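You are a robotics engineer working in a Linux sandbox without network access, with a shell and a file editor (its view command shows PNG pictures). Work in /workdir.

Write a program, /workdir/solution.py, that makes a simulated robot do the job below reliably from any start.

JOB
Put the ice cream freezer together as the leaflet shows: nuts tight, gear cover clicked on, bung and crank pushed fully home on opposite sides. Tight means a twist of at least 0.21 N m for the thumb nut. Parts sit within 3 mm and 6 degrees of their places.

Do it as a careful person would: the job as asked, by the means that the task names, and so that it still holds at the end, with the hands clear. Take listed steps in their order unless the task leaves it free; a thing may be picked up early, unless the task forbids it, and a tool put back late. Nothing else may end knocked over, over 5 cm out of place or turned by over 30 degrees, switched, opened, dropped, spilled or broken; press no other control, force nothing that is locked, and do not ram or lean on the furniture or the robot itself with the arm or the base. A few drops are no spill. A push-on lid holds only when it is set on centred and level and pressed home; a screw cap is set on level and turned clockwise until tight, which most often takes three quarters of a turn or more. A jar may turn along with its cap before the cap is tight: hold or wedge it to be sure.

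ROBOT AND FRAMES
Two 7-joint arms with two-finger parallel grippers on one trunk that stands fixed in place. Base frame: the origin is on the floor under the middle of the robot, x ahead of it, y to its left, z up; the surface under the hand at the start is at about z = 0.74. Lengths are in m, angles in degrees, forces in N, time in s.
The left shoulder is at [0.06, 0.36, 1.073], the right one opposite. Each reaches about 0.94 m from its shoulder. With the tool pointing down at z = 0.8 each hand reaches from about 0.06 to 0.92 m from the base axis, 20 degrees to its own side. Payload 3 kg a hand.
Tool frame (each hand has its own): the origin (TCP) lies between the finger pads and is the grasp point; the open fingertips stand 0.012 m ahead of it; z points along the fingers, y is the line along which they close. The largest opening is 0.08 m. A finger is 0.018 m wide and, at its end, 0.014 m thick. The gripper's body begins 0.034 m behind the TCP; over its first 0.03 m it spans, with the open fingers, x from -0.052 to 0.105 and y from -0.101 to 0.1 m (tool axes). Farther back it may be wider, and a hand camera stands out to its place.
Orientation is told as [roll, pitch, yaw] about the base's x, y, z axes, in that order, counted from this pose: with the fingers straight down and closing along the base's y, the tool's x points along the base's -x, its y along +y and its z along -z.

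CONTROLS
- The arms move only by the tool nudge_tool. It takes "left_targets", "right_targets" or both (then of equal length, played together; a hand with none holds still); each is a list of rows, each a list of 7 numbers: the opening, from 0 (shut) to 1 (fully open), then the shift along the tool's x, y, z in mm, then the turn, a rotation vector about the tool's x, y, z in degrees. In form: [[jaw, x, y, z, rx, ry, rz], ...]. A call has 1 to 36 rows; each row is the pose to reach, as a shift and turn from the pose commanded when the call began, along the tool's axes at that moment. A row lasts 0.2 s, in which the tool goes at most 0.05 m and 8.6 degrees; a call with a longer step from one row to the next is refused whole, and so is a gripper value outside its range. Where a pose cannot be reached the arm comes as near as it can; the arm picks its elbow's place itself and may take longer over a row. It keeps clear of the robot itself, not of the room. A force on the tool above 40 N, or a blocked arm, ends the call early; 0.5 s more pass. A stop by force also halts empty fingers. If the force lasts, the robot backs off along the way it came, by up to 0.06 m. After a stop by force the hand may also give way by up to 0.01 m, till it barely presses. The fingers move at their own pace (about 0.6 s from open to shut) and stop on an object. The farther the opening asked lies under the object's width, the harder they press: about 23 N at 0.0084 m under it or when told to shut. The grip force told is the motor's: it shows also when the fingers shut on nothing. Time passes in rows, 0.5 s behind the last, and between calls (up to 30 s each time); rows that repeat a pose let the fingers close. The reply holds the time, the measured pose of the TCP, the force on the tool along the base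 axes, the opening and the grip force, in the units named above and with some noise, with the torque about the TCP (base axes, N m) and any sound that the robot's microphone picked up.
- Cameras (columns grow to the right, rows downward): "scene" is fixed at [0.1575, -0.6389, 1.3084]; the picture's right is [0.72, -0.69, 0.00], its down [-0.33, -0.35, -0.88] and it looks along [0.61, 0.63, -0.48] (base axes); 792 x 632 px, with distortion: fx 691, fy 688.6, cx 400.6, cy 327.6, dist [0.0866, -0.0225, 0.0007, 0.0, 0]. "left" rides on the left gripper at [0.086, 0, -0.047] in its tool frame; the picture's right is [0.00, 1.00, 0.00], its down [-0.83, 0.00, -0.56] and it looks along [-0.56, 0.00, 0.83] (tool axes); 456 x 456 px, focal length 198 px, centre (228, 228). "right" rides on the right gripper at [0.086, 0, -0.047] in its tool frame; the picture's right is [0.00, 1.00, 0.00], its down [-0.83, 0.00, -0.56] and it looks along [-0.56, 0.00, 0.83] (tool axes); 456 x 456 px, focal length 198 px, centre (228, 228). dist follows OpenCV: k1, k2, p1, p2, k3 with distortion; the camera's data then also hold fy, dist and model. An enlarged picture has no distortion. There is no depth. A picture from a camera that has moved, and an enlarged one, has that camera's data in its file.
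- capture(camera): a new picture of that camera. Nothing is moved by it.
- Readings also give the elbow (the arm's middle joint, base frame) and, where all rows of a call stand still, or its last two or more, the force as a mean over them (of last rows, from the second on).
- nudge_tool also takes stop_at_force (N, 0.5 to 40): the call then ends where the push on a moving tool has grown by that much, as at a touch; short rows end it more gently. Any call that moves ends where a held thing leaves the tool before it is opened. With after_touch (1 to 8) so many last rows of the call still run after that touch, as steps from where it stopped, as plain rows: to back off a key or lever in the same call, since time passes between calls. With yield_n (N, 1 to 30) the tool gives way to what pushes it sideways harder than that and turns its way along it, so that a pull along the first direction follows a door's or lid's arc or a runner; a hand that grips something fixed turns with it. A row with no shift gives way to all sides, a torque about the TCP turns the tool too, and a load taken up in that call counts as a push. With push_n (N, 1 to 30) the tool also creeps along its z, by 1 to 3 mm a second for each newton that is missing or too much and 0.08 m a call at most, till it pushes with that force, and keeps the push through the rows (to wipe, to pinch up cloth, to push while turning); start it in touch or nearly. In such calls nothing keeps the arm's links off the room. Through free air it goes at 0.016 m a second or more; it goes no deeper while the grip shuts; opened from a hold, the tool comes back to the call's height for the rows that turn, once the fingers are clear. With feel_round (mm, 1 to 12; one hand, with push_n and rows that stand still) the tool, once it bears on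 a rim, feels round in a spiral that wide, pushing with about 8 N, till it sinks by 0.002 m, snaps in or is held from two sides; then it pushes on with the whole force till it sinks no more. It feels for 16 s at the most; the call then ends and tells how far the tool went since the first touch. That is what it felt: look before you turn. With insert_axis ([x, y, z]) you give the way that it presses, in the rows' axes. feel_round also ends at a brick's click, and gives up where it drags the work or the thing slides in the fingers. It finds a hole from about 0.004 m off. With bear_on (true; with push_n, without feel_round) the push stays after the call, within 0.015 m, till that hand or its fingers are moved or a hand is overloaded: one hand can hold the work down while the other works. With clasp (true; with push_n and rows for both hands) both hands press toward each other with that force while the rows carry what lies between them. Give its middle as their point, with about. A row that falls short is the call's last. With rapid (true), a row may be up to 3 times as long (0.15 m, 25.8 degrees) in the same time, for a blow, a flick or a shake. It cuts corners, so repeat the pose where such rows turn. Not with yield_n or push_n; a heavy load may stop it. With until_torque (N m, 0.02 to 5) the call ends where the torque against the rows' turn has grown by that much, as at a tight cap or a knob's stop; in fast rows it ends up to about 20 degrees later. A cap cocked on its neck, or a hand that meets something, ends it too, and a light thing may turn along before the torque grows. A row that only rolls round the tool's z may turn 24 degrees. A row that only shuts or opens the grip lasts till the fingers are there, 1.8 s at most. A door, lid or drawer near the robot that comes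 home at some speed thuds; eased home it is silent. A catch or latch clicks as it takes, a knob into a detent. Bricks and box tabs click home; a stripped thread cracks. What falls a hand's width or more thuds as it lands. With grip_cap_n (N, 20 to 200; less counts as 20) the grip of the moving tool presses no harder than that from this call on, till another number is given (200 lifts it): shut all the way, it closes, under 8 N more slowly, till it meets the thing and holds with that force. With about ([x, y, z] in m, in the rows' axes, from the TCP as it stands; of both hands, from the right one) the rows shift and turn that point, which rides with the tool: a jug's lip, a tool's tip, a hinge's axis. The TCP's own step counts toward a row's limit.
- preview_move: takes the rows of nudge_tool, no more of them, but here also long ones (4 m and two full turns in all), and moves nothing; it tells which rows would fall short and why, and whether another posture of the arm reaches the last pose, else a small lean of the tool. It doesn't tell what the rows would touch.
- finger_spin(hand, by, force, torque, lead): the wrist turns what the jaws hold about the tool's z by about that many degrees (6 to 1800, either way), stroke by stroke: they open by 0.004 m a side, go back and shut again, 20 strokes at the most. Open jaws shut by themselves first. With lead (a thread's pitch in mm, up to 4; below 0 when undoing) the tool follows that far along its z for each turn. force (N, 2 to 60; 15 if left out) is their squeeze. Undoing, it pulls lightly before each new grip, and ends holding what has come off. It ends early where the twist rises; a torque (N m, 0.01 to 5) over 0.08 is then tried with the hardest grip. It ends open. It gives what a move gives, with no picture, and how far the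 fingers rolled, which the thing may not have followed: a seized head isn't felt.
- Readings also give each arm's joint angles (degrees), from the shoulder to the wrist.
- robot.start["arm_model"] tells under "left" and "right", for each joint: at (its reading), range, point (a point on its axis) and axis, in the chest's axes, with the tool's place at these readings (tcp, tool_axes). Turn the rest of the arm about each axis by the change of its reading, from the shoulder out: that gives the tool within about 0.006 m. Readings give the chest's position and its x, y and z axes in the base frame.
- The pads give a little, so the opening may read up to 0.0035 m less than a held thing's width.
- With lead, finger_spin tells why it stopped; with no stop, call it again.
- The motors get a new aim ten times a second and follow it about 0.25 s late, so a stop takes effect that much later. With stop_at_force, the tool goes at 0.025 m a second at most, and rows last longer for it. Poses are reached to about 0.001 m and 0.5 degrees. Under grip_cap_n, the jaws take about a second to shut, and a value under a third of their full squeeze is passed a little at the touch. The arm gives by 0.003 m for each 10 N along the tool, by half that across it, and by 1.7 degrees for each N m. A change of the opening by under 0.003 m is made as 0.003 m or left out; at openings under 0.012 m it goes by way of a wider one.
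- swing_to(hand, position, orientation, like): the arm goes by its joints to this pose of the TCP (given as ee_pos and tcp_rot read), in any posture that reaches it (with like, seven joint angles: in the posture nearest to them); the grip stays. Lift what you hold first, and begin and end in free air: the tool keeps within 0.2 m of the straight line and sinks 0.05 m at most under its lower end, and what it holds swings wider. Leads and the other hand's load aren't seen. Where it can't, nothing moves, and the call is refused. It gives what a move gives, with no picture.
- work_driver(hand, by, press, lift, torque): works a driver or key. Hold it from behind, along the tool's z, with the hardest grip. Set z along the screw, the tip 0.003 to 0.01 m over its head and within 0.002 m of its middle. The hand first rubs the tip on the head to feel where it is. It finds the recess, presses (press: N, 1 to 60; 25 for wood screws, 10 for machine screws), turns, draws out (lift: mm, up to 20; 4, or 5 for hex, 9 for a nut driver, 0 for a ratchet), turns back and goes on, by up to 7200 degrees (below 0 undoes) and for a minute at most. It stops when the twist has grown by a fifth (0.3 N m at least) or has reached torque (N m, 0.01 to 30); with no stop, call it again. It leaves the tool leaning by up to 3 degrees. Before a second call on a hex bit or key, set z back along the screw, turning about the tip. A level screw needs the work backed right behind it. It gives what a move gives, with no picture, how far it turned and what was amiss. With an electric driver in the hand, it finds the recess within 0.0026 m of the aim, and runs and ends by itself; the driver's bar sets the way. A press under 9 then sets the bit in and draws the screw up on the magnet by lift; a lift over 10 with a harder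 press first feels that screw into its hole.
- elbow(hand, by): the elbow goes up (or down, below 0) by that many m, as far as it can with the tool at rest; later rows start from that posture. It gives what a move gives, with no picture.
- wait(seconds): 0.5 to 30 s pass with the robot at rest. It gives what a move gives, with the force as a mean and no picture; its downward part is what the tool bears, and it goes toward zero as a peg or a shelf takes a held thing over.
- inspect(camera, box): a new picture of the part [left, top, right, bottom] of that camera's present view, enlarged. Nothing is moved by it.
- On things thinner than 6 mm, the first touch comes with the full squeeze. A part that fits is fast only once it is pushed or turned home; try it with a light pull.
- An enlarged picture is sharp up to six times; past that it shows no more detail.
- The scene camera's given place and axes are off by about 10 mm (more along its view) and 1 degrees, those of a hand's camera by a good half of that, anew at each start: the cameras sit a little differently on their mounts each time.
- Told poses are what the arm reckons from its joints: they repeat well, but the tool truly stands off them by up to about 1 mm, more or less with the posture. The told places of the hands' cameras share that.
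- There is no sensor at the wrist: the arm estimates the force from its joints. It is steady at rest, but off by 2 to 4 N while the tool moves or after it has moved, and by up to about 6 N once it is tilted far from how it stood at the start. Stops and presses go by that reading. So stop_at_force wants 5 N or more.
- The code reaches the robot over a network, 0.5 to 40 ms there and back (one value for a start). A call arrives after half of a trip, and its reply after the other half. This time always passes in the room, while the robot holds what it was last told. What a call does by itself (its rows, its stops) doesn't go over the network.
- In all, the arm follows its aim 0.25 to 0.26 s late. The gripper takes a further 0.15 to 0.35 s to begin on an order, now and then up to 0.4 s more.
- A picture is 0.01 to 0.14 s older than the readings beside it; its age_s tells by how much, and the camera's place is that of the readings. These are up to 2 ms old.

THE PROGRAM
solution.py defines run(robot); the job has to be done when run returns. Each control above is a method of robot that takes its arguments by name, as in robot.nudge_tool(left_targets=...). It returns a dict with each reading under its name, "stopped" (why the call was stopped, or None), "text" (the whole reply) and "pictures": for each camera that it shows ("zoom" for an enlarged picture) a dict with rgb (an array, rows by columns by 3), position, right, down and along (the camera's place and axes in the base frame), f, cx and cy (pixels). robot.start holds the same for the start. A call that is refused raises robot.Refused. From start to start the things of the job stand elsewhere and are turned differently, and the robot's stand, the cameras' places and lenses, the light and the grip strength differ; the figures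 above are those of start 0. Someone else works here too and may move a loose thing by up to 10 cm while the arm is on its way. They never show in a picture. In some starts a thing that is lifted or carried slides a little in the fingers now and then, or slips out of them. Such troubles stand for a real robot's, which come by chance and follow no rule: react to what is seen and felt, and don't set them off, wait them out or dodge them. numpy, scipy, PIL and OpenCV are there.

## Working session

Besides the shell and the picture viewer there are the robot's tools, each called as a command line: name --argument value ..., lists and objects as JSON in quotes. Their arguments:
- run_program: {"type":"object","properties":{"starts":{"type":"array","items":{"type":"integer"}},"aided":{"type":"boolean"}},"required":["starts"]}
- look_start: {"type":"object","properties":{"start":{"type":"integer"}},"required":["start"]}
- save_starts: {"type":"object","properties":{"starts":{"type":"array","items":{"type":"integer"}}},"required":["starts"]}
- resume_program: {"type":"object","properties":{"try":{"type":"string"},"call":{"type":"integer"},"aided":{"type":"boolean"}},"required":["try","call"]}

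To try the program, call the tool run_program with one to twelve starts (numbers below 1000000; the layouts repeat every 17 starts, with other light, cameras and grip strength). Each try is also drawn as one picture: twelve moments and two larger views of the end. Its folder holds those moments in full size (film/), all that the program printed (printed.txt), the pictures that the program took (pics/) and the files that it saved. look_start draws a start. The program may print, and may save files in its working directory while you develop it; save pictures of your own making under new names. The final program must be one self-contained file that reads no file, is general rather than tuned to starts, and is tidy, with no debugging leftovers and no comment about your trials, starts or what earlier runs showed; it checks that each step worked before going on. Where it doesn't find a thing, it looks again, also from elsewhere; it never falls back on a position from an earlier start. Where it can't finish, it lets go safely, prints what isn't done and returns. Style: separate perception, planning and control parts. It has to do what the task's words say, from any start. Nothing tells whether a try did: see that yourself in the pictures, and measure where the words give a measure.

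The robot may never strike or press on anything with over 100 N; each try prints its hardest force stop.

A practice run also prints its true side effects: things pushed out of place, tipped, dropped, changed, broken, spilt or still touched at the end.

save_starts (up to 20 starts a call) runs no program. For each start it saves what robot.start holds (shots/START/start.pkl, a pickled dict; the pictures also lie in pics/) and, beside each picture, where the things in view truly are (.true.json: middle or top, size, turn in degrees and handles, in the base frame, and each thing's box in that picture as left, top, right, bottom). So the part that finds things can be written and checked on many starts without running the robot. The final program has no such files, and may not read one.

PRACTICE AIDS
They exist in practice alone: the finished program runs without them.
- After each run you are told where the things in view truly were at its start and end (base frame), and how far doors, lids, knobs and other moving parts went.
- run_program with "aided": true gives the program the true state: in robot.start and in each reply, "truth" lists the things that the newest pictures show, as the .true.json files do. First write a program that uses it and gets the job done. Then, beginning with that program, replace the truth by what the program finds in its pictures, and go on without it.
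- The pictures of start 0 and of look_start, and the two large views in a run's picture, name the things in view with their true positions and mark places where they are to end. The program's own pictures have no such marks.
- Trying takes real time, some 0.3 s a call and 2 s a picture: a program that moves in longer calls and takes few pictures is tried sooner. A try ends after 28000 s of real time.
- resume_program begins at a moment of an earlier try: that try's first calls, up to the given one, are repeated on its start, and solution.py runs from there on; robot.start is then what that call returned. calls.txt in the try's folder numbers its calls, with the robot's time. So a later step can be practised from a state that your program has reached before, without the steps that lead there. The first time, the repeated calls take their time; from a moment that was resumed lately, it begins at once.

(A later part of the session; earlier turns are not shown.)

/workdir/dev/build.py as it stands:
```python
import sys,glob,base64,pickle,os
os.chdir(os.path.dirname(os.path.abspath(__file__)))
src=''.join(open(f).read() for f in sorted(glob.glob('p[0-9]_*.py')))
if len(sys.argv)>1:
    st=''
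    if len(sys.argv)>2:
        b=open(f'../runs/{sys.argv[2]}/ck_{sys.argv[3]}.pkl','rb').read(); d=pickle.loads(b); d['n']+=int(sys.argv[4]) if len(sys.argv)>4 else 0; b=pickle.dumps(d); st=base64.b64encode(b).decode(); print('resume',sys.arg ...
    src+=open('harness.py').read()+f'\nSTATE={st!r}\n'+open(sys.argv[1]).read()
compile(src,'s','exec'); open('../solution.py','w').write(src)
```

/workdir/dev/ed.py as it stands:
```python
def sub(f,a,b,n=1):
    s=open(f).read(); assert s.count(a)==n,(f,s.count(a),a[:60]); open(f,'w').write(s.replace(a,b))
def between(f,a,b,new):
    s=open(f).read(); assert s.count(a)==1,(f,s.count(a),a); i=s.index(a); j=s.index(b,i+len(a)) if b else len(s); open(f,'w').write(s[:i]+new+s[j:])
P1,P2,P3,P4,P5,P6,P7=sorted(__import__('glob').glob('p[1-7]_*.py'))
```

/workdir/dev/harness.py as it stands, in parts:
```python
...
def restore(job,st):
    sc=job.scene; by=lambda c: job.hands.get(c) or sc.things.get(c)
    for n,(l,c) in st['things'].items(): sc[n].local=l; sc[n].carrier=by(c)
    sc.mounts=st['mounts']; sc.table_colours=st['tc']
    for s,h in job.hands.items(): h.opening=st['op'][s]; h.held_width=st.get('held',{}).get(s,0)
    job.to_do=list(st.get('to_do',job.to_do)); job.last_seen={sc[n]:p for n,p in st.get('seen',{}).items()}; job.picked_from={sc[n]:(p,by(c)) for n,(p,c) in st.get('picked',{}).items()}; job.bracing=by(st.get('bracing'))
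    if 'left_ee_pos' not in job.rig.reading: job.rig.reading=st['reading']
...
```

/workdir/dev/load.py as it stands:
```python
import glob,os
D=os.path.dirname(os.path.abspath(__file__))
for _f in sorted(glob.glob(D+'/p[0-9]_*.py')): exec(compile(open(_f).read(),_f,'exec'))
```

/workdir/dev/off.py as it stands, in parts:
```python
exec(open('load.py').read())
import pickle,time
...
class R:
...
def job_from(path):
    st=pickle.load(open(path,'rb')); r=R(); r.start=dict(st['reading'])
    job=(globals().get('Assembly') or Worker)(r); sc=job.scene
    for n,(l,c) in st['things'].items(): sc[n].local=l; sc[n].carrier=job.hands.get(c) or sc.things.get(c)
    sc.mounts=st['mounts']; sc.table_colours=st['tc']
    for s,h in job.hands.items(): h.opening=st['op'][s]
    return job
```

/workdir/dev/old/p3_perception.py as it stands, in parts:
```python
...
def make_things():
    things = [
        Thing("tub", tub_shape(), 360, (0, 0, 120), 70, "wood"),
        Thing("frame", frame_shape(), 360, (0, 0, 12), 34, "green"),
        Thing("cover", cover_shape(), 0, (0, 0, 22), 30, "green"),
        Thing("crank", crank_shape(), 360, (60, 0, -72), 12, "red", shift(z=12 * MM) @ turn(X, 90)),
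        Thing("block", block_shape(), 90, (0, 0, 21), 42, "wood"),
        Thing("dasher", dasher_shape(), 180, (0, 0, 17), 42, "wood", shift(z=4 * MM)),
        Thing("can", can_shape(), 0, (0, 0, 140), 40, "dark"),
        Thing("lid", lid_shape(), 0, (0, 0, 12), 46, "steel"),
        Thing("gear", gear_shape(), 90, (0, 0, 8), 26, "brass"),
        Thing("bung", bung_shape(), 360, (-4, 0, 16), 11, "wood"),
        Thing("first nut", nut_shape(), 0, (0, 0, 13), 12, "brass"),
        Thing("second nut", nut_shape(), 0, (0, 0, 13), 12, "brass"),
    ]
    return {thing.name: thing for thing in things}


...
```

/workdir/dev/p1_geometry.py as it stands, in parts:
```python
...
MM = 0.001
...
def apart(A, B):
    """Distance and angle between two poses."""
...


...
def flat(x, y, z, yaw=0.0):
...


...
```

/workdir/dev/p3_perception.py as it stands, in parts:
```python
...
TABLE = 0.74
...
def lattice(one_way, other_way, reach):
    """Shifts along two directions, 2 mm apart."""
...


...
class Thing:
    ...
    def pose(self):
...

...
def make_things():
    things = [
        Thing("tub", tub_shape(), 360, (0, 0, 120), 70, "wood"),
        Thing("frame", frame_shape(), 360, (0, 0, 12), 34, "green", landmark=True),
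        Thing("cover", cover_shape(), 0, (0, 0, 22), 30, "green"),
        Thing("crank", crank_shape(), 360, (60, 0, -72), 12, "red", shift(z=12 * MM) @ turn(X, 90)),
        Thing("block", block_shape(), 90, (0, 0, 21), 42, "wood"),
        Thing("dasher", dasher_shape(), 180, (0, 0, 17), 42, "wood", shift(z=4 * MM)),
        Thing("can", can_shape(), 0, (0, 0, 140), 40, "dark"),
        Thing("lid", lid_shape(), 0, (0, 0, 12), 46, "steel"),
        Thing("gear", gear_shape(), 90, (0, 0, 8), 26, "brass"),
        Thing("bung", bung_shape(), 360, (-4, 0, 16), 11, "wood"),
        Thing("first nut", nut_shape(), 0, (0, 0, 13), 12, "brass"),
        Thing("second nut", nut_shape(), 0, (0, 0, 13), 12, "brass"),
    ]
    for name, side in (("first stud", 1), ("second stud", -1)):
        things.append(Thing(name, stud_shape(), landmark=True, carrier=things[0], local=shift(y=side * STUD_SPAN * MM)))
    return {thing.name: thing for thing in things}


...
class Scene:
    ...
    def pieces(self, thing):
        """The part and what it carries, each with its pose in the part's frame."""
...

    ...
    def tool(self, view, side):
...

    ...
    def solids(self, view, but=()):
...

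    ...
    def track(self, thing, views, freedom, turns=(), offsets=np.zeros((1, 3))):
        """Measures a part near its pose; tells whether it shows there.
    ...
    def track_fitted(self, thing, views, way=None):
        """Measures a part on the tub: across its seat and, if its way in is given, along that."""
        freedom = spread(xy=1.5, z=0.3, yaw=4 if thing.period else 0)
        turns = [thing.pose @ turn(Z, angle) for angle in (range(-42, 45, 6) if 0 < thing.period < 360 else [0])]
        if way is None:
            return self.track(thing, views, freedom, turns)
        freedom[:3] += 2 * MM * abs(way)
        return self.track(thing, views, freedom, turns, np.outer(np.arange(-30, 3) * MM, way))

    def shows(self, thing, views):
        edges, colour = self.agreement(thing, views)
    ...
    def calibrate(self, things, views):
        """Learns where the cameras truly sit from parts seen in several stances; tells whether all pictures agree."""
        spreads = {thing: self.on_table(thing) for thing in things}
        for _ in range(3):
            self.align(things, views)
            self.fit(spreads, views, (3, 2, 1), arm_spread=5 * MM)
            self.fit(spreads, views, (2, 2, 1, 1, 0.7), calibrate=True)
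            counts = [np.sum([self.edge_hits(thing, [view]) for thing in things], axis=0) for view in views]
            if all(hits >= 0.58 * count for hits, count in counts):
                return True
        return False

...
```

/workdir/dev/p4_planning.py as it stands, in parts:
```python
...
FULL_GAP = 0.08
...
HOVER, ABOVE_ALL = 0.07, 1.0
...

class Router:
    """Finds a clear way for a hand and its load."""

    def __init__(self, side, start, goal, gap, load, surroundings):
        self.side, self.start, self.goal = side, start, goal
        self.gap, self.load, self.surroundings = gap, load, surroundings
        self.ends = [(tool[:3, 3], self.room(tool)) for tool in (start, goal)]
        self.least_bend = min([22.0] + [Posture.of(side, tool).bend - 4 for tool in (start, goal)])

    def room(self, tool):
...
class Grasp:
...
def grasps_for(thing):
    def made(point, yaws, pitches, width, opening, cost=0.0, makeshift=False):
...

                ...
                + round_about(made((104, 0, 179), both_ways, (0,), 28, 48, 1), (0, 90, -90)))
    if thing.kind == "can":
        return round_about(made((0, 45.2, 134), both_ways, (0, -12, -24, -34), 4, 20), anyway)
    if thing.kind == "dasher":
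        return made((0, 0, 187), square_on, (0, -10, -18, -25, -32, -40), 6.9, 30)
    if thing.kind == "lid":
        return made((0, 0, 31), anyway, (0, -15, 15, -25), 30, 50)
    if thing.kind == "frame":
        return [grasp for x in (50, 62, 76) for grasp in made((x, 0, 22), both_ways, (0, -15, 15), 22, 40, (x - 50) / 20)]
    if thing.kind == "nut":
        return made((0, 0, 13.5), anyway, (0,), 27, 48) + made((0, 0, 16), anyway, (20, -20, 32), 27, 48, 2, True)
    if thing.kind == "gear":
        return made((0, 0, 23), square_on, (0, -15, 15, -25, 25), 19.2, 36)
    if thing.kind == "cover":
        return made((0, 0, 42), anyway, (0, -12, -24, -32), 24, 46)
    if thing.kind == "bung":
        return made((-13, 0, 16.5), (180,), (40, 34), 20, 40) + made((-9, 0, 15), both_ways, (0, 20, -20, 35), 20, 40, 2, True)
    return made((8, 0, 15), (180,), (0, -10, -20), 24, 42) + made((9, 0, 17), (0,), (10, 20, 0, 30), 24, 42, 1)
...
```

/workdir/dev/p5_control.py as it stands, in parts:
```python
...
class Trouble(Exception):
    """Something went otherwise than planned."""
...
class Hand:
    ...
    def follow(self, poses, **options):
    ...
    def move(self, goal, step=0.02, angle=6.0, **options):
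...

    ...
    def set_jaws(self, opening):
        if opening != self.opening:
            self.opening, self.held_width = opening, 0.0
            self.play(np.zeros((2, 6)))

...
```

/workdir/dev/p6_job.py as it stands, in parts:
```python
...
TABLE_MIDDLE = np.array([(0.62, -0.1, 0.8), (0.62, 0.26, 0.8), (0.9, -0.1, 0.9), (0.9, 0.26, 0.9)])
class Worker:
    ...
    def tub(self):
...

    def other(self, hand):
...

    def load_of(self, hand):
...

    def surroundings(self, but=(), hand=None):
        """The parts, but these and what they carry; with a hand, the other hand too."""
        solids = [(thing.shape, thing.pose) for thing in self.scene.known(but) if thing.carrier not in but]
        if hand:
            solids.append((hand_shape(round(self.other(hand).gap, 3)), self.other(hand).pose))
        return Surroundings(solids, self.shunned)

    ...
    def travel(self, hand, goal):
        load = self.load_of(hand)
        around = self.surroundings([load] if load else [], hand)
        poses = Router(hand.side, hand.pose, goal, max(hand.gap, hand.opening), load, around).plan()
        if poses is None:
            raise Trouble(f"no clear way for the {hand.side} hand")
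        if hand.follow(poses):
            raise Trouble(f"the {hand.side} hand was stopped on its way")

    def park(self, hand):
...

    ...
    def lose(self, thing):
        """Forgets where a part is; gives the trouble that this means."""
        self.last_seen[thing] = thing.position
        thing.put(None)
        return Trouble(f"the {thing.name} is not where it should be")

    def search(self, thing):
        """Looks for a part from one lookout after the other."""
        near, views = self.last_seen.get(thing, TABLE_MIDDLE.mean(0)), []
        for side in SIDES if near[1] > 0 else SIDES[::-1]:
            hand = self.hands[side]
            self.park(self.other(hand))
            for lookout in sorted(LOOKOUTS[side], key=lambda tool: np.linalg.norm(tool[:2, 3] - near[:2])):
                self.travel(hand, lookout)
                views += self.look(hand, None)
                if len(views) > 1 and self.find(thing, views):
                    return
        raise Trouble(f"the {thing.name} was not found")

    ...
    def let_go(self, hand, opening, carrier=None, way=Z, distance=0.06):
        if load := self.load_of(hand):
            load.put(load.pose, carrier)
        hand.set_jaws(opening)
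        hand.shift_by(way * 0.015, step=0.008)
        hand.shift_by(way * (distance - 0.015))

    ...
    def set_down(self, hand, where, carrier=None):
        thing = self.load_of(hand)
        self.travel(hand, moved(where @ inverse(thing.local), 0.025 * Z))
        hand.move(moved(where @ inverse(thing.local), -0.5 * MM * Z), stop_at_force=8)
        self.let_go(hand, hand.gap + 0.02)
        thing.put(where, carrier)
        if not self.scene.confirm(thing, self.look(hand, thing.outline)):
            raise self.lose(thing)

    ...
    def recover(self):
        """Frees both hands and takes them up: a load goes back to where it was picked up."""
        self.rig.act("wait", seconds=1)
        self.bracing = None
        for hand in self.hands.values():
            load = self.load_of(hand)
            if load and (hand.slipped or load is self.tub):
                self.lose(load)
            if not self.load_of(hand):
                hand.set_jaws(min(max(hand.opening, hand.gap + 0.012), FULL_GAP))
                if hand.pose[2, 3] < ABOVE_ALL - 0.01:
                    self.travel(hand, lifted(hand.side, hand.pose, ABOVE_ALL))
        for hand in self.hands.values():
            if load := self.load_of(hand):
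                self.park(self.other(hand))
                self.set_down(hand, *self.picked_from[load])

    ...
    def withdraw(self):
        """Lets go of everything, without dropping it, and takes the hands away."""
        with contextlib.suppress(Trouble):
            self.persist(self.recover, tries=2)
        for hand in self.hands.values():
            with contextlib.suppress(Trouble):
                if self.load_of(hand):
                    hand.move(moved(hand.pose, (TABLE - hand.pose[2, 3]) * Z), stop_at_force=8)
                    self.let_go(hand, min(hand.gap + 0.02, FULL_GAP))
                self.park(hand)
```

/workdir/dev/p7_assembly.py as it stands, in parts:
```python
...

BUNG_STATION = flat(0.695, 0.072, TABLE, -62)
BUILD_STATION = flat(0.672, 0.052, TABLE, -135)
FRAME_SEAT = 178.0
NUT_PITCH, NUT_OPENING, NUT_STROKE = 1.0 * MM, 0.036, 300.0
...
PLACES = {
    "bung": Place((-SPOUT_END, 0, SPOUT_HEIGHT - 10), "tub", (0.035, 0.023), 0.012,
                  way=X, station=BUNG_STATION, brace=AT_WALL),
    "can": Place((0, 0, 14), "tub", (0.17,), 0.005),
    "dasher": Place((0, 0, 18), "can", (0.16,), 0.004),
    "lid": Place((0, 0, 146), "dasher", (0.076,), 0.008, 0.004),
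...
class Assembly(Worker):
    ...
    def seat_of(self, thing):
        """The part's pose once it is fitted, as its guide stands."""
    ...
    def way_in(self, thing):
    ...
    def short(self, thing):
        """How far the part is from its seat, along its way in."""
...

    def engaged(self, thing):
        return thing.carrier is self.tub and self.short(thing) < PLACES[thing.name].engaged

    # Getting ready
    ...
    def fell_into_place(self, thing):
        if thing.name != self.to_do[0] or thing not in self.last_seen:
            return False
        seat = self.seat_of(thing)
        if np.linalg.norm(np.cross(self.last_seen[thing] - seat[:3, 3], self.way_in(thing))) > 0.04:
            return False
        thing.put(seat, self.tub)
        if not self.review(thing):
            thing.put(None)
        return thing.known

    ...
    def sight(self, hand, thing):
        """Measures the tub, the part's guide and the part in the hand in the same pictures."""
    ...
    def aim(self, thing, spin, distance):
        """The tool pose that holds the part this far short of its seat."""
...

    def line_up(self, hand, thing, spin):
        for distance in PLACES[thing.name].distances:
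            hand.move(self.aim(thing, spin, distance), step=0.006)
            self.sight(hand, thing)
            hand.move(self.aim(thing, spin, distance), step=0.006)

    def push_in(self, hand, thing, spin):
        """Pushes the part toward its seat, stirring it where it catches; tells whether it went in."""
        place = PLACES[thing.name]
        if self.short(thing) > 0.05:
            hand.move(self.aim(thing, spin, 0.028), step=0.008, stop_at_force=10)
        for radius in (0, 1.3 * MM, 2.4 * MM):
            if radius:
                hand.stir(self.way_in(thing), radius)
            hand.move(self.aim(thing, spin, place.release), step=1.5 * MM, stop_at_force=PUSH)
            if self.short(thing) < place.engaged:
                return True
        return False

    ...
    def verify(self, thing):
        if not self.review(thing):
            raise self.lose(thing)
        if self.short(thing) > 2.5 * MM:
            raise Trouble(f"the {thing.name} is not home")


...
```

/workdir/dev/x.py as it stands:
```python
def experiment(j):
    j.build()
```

```bash
cd /workdir/dev; export OMP_NUM_THREADS=1; (python3 sv2.py 032_start50 032_start44 032_start43 032_start47 > /tmp/o1 &  python3 sv2.py 031_start37 031_start38 031_start39 031_start42 > /tmp/o2; wait); cat /tmp/o1 /tmp/o2
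```

```text
032_start50 True 11 [array([ 2.34, -1.03, -0.61,  0.09,  0.16,  0.07]), array([ 1.01,  5.49,  1.39, -0.35,  0.79,  0.32])] [0.86, 0.77, 0.83, 0.76, 0.75, 0.81, 0.83, 0.76, 0.79, 0.92, 0.8, 0.83] 23
    True 0.2 0.78 4
    True 0.17 0.78 4
    True 0.18 0.78 4
    True 0.17 0.77 4
032_start44 True 11 [array([-1.2 ,  1.08, -3.36,  0.38, -0.23, -0.46]), array([-0.51, -1.11, -6.02, -0.09,  0.2 , -0.15])] [0.82, 0.79, 0.8, 0.79, 0.76, 0.81, 0.81, 0.75, 0.82, 0.94, 0.74, 0.78] 15
    True 0.05 0.74 4
    True 0.03 0.74 5
    True 0.06 0.74 4
    True 0.02 0.74 4
032_start43 True 11 [array([-0.24, -6.7 , 12.38,  0.35, -0.19,  0.27]), array([ 0.35, -0.8 ,  8.29,  0.2 , -0.08, -0.07])] [0.83, 0.81, 0.86, 0.77, 0.79, 0.85, 0.88, 0.77, 0.84, 0.92, 0.79, 0.83] 21
    True 0.03 0.77 4
    True 0.04 0.77 4
    True 0.03 0.77 4
    True 0.04 0.77 4
032_start47 True 10 [array([ 1.4 ,  5.25, -4.36,  0.  ,  0.46, -0.04]), array([ 2.57,  1.45,  9.17, -0.39, -0.2 , -0.2 ])] [0.84, 0.73, 0.82, 0.88, 0.84, 0.87, 0.76, 0.72, 0.82, 0.98, 0.82, 0.82] 17
    True 0.03 0.72 3
    True 0.04 0.72 3
    True 0.03 0.72 3
    True 0.43 0.67 3
031_start37 True 11 [array([  1.81,  -0.88, -14.63,   0.18,   0.35,   0.25]), array([ 5.11, -4.33,  1.7 ,  0.41, -0.21,  0.28])] [0.84, 0.78, 0.82, 0.82, 0.83, 0.83, 0.82, 0.73, 0.85, 0.93, 0.79, 0.83] 14
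    True 0.03 0.73 4
    True 0.02 0.73 4
    True 0.04 0.73 4
    True 0.04 0.72 4
031_start38 True 11 [array([ 6.45, -1.91,  6.07,  0.18,  0.36,  0.37]), array([ 0.93,  1.35, -6.56, -0.66,  0.36,  0.35])] [0.84, 0.79, 0.79, 0.84, 0.82, 0.86, 0.8, 0.76, 0.83, 0.91, 0.82, 0.82] 15
    True 0.06 0.76 5
    True 0.04 0.76 4
    True 0.03 0.76 4
    True 0.01 0.76 4
031_start39 True 11 [array([-3.04, -0.6 , -2.01, -0.34,  0.2 , -0.46]), array([-7.33, -5.36,  4.35, -0.35,  0.1 ,  0.13])] [0.82, 0.73, 0.81, 0.79, 0.8, 0.85, 0.82, 0.71, 0.8, 0.92, 0.79, 0.83] 13
    True 0.02 0.71 4
    True 0.06 0.71 4
    True 0.05 0.71 4
    True 0.06 0.71 4
031_start42 True 11 [array([-1.38,  5.73, -3.56, -0.21,  0.76,  0.08]), array([ 4.96, -5.92,  7.36, -0.03, -0.23, -0.5 ])] [0.88, 0.8, 0.86, 0.74, 0.73, 0.79, 0.77, 0.79, 0.82, 0.81, 0.77, 0.75] 13
    True 0.04 0.73 4
    True 0.04 0.73 4
    True 0.03 0.73 4
    True 0.13 0.72 4
```

```bash
cd /workdir/dev; python3 - <<'E'
from ed import *
sub(P3,'(2, 2, 1, 1, 0.7), calibrate=True','(2, 2, 2, 1, 1, 0.7), calibrate=True')
sub(P3,'''(0, 0, 12), 34, "green", landmark=True),''','''(0, 0, 12), 34, "green"),''')
sub(P3,'''        freedom[:3] += 2 * MM * abs(way)
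        return self.track(thing, views, freedom, turns, np.outer(np.arange(-30, 3) * MM, way))
''','''        freedom[:3] += 2 * MM * abs(way)
        across = lattice(*np.linalg.svd([way])[2][1:], 2 * MM)
        return self.track(thing, views, freedom, turns, np.vstack([across + depth * MM * way for depth in np.arange(-30, 3, 1.5)]))
''')
sub(P4,'''        return [grasp for x in (50, 62, 76) for grasp in made((x, 0, 22), both_ways, (0, -15, 15), 22, 40, (x - 50) / 20)]
''','''        return (made((69, 0, 23), (90, 270), (0, -10, 10), 74, 80)
                + [grasp for x in (47, 60, 76) for grasp in made((x, 0, 20), both_ways, (0, -15, 15), 22, 40, x / 8)])
''')
sub(P5,'''        if opening != self.opening:
''','''        if (opening := min(opening, FULL_GAP)) != self.opening:
''')
sub(P6,'''                hand.set_jaws(min(max(hand.opening, hand.gap + 0.012), FULL_GAP))
''','''                hand.set_jaws(max(hand.opening, hand.gap + 0.012))
''')
sub(P6,'self.let_go(hand, min(hand.gap + 0.02, FULL_GAP))','self.let_go(hand, hand.gap + 0.02)')
sub(P6,'''        if hand:
            solids.append(''','''        if not self.tub.known and self.tub in self.last_seen:
            solids += [(piece.shape, self.last_seen[self.tub] @ local) for piece, local in self.scene.pieces(self.tub).items()]
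        if hand:
            solids.append(''')
sub(P6,'''        """The parts, but these and what they carry; with a hand, the other hand too."""''','''        """The parts, but these and what they carry; with a hand, the other hand too. A lost tub counts where it last stood."""''')
sub(P6,'''        if hand.follow(poses):
            raise Trouble(f"the {hand.side} hand was stopped on its way")
''','''        brisk, gentle = split_at_descent(hand.pose, poses)
        if hand.follow(brisk) or hand.follow(gentle, stop_at_force=15):
            raise Trouble(f"the {hand.side} hand was stopped on its way")
''')
sub(P4,'''class Router:
''','''def split_at_descent(start, poses):
    """The poses before the tool begins to sink among the parts, and those from there on."""
    heights = np.array([tool[2, 3] for tool in [start] + poses])
    sinking = np.flatnonzero((heights[1:] < ABOVE_ALL) & (np.diff(heights) < -2 * MM))
    count = sinking[0] if len(sinking) else len(poses)
    return poses[:count], poses[count:]


class Router:
''')
sub(P6,'self.last_seen[thing] = thing.position','self.last_seen[thing] = thing.pose')
sub(P6,'''        near, views = self.last_seen.get(thing, TABLE_MIDDLE.mean(0)), []
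''','''        near, views = self.last_seen.get(thing, BUILD_STATION)[:3, 3], []
''')
sub(P7,'np.cross(self.last_seen[thing] - seat[:3, 3]','np.cross((self.last_seen[thing] - seat)[:3, 3]')
sub(P7,'''BUNG_STATION = flat(0.695, 0.072, TABLE, -62)
BUILD_STATION = flat(0.672, 0.052, TABLE, -135)
''','''BUNG_STATION = flat(0.695, 0.072, TABLE, -62)
BUILD_STATION = flat(0.672, 0.052, TABLE, -135)
''')
sub(P6,'self.last_seen.get(thing, BUILD_STATION)[:3, 3]','self.last_seen.get(thing, pose(TABLE_MIDDLE.mean(0)))[:3, 3]')
sub(P6,'''            if load := self.load_of(hand):
                self.park(self.other(hand))
''','''            if load := self.load_of(hand):
                if not self.tub.known:
                    self.search(self.tub)
                self.park(self.other(hand))
''')
sub(P7,'''    def engaged(self, thing):
        return thing.carrier is self.tub and self.short(thing) < PLACES[thing.name].engaged
''','''    def aside(self, thing):
        """How far the part is from its way in."""
        return float(np.linalg.norm(np.cross(self.seat_of(thing)[:3, 3] - thing.position, self.way_in(thing))))

    def engaged(self, thing):
        return thing.carrier is self.tub and self.short(thing) < PLACES[thing.name].engaged and self.aside(thing) < 3.5 * MM
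''')
sub(P7,'''        if self.short(thing) > 2.5 * MM:
            raise Trouble(f"the {thing.name} is not home")
''','''        if self.short(thing) > 2.5 * MM or not self.engaged(thing):
            raise Trouble(f"the {thing.name} is not home")
        thing.landmark = thing.kind == "frame"
''')
between(P7,'    def line_up(self, hand, thing, spin):','    def push_in(','''    def line_up(self, hand, thing, spin):
        """Comes nearer in stages, at each measuring anew till the part has stayed put in the fingers."""
        for distance in PLACES[thing.name].distances:
            hand.move(self.aim(thing, spin, distance), step=0.006, stop_at_force=10)
            for _ in range(3):
                before = thing.local
                self.sight(hand, thing)
                slid, swung = apart(before, thing.local)
                if hand.move(self.aim(thing, spin, distance), step=0.006, angle=2, stop_at_force=10):
                    raise Trouble(f"the {thing.name} met something on its way")
                if slid < 3 * MM and swung < 3:
                    break
            else:
                raise Trouble(f"the {thing.name} keeps sliding in the fingers")

''')
sub('harness.py',"job.to_do=list(","sc['frame'].landmark='frame' not in st['to_do']; job.to_do=list(")
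sub('harness.py',"job.last_seen={sc[n]:p for","job.last_seen={sc[n]:p if p.ndim==2 else pose(p) for")
sub('off.py',"    return job","    sc['frame'].landmark='frame' not in st.get('to_do',['frame']); job.to_do=list(st.get('to_do',[]))\n    return job")
E
cat mock.py | head -70; grep -n "find \|TROUBLE" ../runs/032_start47/log.txt | head -20
```

```text
# kinematic dry run: perfect perception, no physics
exec(open('load.py').read())
import json,sys,time,traceback
np.set_printoptions(suppress=True,linewidth=200)
def fmt(T): return '%s rot %s'%(np.round(T[:3,3]/MM).astype(int),np.round(Rotation.from_matrix(T[:3,:3]).as_euler('xyz',degrees=True)).astype(int))
def true_pose(t):
    n=t['name'].split()[-1]; x,y,z=t['centre']
    T=flat(x,y,t['foot_top_z'][0],t['yaw'])
    if n=='frame': T=T@shift(-.035)
    if n=='tub': T=T@shift(-.003)
    if n=='crank': T=flat(x,y,.752,t['yaw'])@turn(X,90)@shift(-.028,0,.036)
    return n,T
def layout(k):
    seen={}
    for f in glob.glob(f'../shots/{k}/pics/000_*.true.json'):
        for t in json.load(open(f))['things']: seen[t['name'],tuple(t['centre'])]=t
    out={}
    for t in sorted(seen.values(),key=lambda t:t['centre'][1]):
        n,T=true_pose(t)
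        if n=='nut': n='second nut' if 'first nut' in out else 'first nut'
        out[n]=T
    if 'block' not in out: out['block']=moved(out['dasher'],-.004*Z)
    return out
class Fake:
    class Refused(Exception): pass
    def __init__(s):
        s.T={'left':tool_pose((.516,.283,1.079)),'right':tool_pose((.66,-.19,1.139))}; s.gap={h:.08 for h in SIDES}; s.n=0; s.rows=0; s.pics=0; s.flags=[]; s.j7={h:0 for h in SIDES}; s.start=s.read()
    def read(s,stop=None):
        r={'stopped':stop,'text':'heard: click'}
        for h in SIDES:
            r[h+'_ee_pos']=s.T[h][:3,3]; r[h+'_tcp_rot']=Rotation.from_matrix((s.T[h]@DOWN)[:3,:3]).as_euler('xyz',degrees=True); r[h+'_finger_gap']=s.gap[h]
            r[h+'_joint angles']=[0]*6+[Posture.of(h,s.T[h]).roll+ROLL_MIDDLE]; r[h+'_wrist_torque']=-.4*s.T[h][:3,2]; r[h+'_contact_force']=np.zeros(3)
        return r
    def wait(s,**k): return s.read()
    def nudge_tool(s,**k):
        s.n+=1; h='left' if 'left_targets' in k else 'right'; rows=np.array(k[h+'_targets']); T0=s.T[h]; prev=T0; s.rows+=len(rows)
        assert 1<=len(rows)<=36,len(rows)
        hand=J.hands[h]; load=J.load_of(hand)
        for row in rows:
            T=T0@twist(np.r_[row[1:4]*MM,np.radians(row[4:])]); d,a=apart(prev,T); r=rotation_of(inverse(prev)@T)
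            assert d<=.05 and (a<=8.6 or (a<=24.001 and abs(r[2])>.99*a and d<.002)),(d,a)
            p=Posture.of(h,T)
            if not p.possible(0): s.flags.append((s.n,h,'posture slack %.0f bend %.0f roll %.0f swivel %.0f'%(p.slack/MM,p.bend,p.roll,p.swivel),where()))
            prev=T
            if load is None or load.name!='tub': pass
            s.T[h]=T
        if 'until_torque' in k: return s.read('torque')
        if k.get('stop_at_force',0)>30: return s.read('force')
        w=rows[-1][0]*.08
        if w<1e-6:
            near=[(apart(s.T[h],t.pose@g.tool)[0],g.width) for t in J.scene.known() if t.kind not in('stud','block') for g in grasps_for(t)] if s.gap[h]>0 and not load else []
            w=s.gap[h] if load else min(near)[1] if near and min(near)[0]<.004 else 0
        s.gap[h]=w
        return s.read()
def where(): return '>'.join(f.name for f in traceback.extract_stack() if f.name in('fit','plan','bring_tub','slide_tub','set_aside','make_room','insert','brace','tighten','press_home','review','grip','park','travel','let_go','set_down','pick_up','recover','search','right','turn_over'))
LOG=[]
def wrapm(cls,name,f):
    o=getattr(cls,name)
    def g(*a,**k): f(*a,**k); return o(*a,**k)
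    setattr(cls,name,g)
wrapm(Worker,'grip',lambda s,h,t,g:LOG.append('%s/%s'%(t.name.replace(' nut',''),h.side[0])))
wrapm(Worker,'set_down',lambda s,h,w,c=None:LOG.append('(down %d,%d)'%tuple(w[:2,3]/MM)))
def _tr(s,*a): Exception.__init__(s,*a); LOG.append('!!%s [%s]'%(a[0],where()))
Trouble.__init__=_tr
def _look(s,h,*a): s.rig.robot.pics+=len(a); return []
Worker.look=_look
Assembly.holds_fast=staticmethod(lambda h:True)
Scene.confirm=lambda s,*a,**k:True
Scene.track=lambda s,*a,**k:True
Scene.track_fitted=lambda s,*a,**k:True
9:## [20] find frame 6 None 
10:## [20] find cover 6 [ 779.4 -322.   740. ] rot [0. 0. 0.] [0.78 0.84]
11:## [20] find crank 6 [ 585. -256.  752.] rot [ 90.   0. -73.] [0.81 0.77]
12:## [20] find block 6 [822.3 451.8 740. ] rot [ 0.  -0.  14.3] [0.79 0.77]
14:## [20] find can 6 [802.  298.5 740. ] rot [-0.  0.  0.] [0.73 0.9 ]
15:## [20] find lid 6 [642.2 351.6 740. ] rot [-0. -0.  0.] [0.76 0.82]
16:## [20] find gear 6 [633.9 474.5 740. ] rot [ 0.   0.  88.6] [0.68 0.74]
17:## [20] find bung 6 [557.9 244.4 740. ] rot [  -0.    -0.  -106.3] [0.77 0.84]
18:## [20] find first nut 6 [577.    2.5 740. ] rot [-0. -0. -0.] [0.92 0.76]
19:## [20] find second nut 6 [604.7 116.4 740. ] rot [-0. -0.  0.] [0.95 0.72]
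24:## [25] find frame 2 [ 671.9 -126.9  740. ] rot [ -0.   0. -98.] [0.79 0.55]
```

```bash
cd /workdir/dev; export OMP_NUM_THREADS=1; (python3 mock.py 0 1 2 3 4 5 6 7 8 > /tmp/o1 2>&1 &  python3 mock.py 9 10 11 12 13 14 15 16 > /tmp/o2 2>&1; wait); cat /tmp/o1 /tmp/o2 | cut -c1-330; sed -n 70,100p mock.py
```

```text
layout 0/0: ok calls 294 rows 1631 pics 101 41s
    first/l (down 630,-160) second/l (down 590,220) tub/l bung/l tub/l can/l dasher/l lid/l frame/r first/r second/l gear/l cover/r crank/r
layout 1/0: ok calls 291 rows 1673 pics 101 40s
    first/l (down 590,-140) second/l (down 670,420) tub/l bung/l tub/l can/l dasher/l lid/l frame/r first/r second/l gear/l cover/r crank/r
layout 2/0: ok calls 292 rows 1664 pics 101 36s
    first/l (down 610,-120) bung/l (down 592,436) tub/l bung/l tub/l can/l dasher/l lid/l frame/r first/r second/l gear/l cover/r crank/r
layout 3/0: ok calls 320 rows 1783 pics 107 59s
    bung/l (down 570,216) first/l (down 630,-140) second/l (down 610,220) tub/l second/r (down 690,-160) bung/l tub/l can/l dasher/l lid/l frame/r first/r second/r gear/l cover/r crank/r
layout 4/0: ok calls 293 rows 1654 pics 101 38s
    first/l (down 610,-120) second/l (down 630,420) tub/l bung/l tub/l can/l dasher/l lid/l frame/r first/r second/l gear/l cover/r crank/r
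layout 5/0: ok calls 305 rows 1678 pics 104 40s
    bung/l (down 672,256) first/l (down 610,-120) second/l (down 610,220) tub/l bung/l tub/l can/l dasher/l lid/l frame/r first/r second/l gear/l cover/r crank/r
layout 6/0: ok calls 306 rows 1704 pics 104 38s
    first/r (down 690,-180) second/l (down 610,220) tub/l lid/l (down 730,379) bung/l tub/l can/l dasher/l lid/l frame/r first/r second/l gear/l cover/r crank/r
layout 7/0: ok calls 278 rows 1578 pics 98 32s
    first/l (down 610,-120) tub/l bung/l tub/l can/l dasher/l lid/l frame/r first/r second/l gear/l cover/r crank/r
layout 8/0: ok calls 292 rows 1675 pics 101 43s
    first/r (down 670,-160) second/l (down 690,379) tub/l bung/l tub/l can/l dasher/l lid/l frame/r first/r second/l gear/l cover/r crank/r
layout 9/0: ok calls 310 rows 1791 pics 104 53s
    first/l (down 610,220) can/l (down 750,440) second/r (down 570,200) tub/l bung/l tub/l can/l dasher/l lid/l frame/r first/l second/l gear/l cover/r crank/r
layout 10/0: ok calls 307 rows 1707 pics 104 43s
    bung/l (down 569,256) first/l (down 570,-100) second/l (down 610,220) tub/l bung/l tub/l can/l dasher/l lid/l frame/r first/r second/l gear/l cover/r crank/r
layout 11/0: ok calls 292 rows 1669 pics 101 40s
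    first/l (down 610,-160) tub/r bung/l tub/l can/l dasher/l lid/l frame/r first/r second/l (down 730,300) second/l gear/l cover/r crank/r
layout 12/0: ok calls 304 rows 1689 pics 104 42s
    first/l (down 590,-100) second/l (down 590,220) bung/l (down 631,256) tub/l bung/l tub/l can/l dasher/l lid/l frame/r first/r second/l gear/l cover/r crank/r
layout 13/0: ok calls 304 rows 1674 pics 104 60s
    second/l (down 590,220) first/l (down 570,-160) tub/l second/l (down 630,240) bung/l tub/l can/l dasher/l lid/l frame/r first/r second/l gear/l cover/r crank/r
layout 14/0: ok calls 290 rows 1627 pics 101 38s
    first/l (down 630,-160) second/l (down 610,220) tub/l bung/l tub/l can/l dasher/l lid/l frame/r first/r second/l gear/l cover/r crank/r
layout 15/0: ok calls 291 rows 1638 pics 101 40s
    first/l (down 610,-120) second/l (down 590,220) tub/l bung/l tub/l can/l dasher/l lid/l frame/r first/r second/l gear/l cover/r crank/r
layout 16/0: ok calls 294 rows 1712 pics 101 37s
    first/l (down 610,220) second/l (down 650,399) tub/l bung/l tub/l can/l dasher/l lid/l frame/r first/l second/l gear/l cover/r crank/r
Scene.track_fitted=lambda s,*a,**k:True
Scene.find=lambda s,t,v:(t.put(s.last[t]),True)[1]
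def displace(sc,rng,t):
    others=Surroundings([(o.shape,o.pose) for o in sc.known([t]) if o.carrier is not t])
    for _ in range(50):
        a=rng.uniform(0,6.28); w=moved(t.pose,rng.uniform(.04,.1)*np.array([np.cos(a),np.sin(a),0])); o=apply(w,np.vstack(t.shape.hulls()))
        if others.room_for(t.shape,w)>.005 and o[:,0].min()>.53 and o[:,0].max()<.93: t.put(w); return 'moved %s to %s'%(t.name,fmt(w))
def dry(k,seed=0):
    global J
    LOG.clear(); R=Fake(); J=Assembly(R); sc=J.scene; t=time.time(); note=''
    def survey():
        for n,T in layout(k).items():
            if n in sc.things: sc[n].put(T)
        sc['dasher'].put(sc['dasher'].pose,sc['block'])
        if seed:
            rng=np.random.RandomState(seed*100+k)
            for n in rng.choice([n for n in ORDER if n!='dasher'],2,replace=False): LOG.append(str(displace(sc,rng,sc[n])))
        for h in J.hands.values(): J.park(h)
    J.survey=survey; J.search=lambda t:(_ for _ in ()).throw(RuntimeError('lost '+t.name))
    J.persist=lambda task,*a,tries=0:task(*a)
    try: J.build(); J.withdraw(); res='ok'
    except Exception as e: res='FAIL %r %s'%(e,[f'{f.name}:{f.lineno}' for f in traceback.extract_tb(e.__traceback__)][-4:])
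    print(f'layout {k}/{seed}: {res} calls {R.n} rows {R.rows} pics {R.pics} {time.time()-t:.0f}s\n   ',' '.join(LOG))
    seen=set()
    for f in R.flags:
        if f[0] not in seen: seen.add(f[0]); print('    flag',*f)
    sys.stdout.flush()
if __name__=='__main__':
    for a in sys.argv[1:]:
        dry(*map(int,a.split('/')))
```

```bash
cd /workdir/dev; python3 build.py x.py
```

```text
(no output)
```

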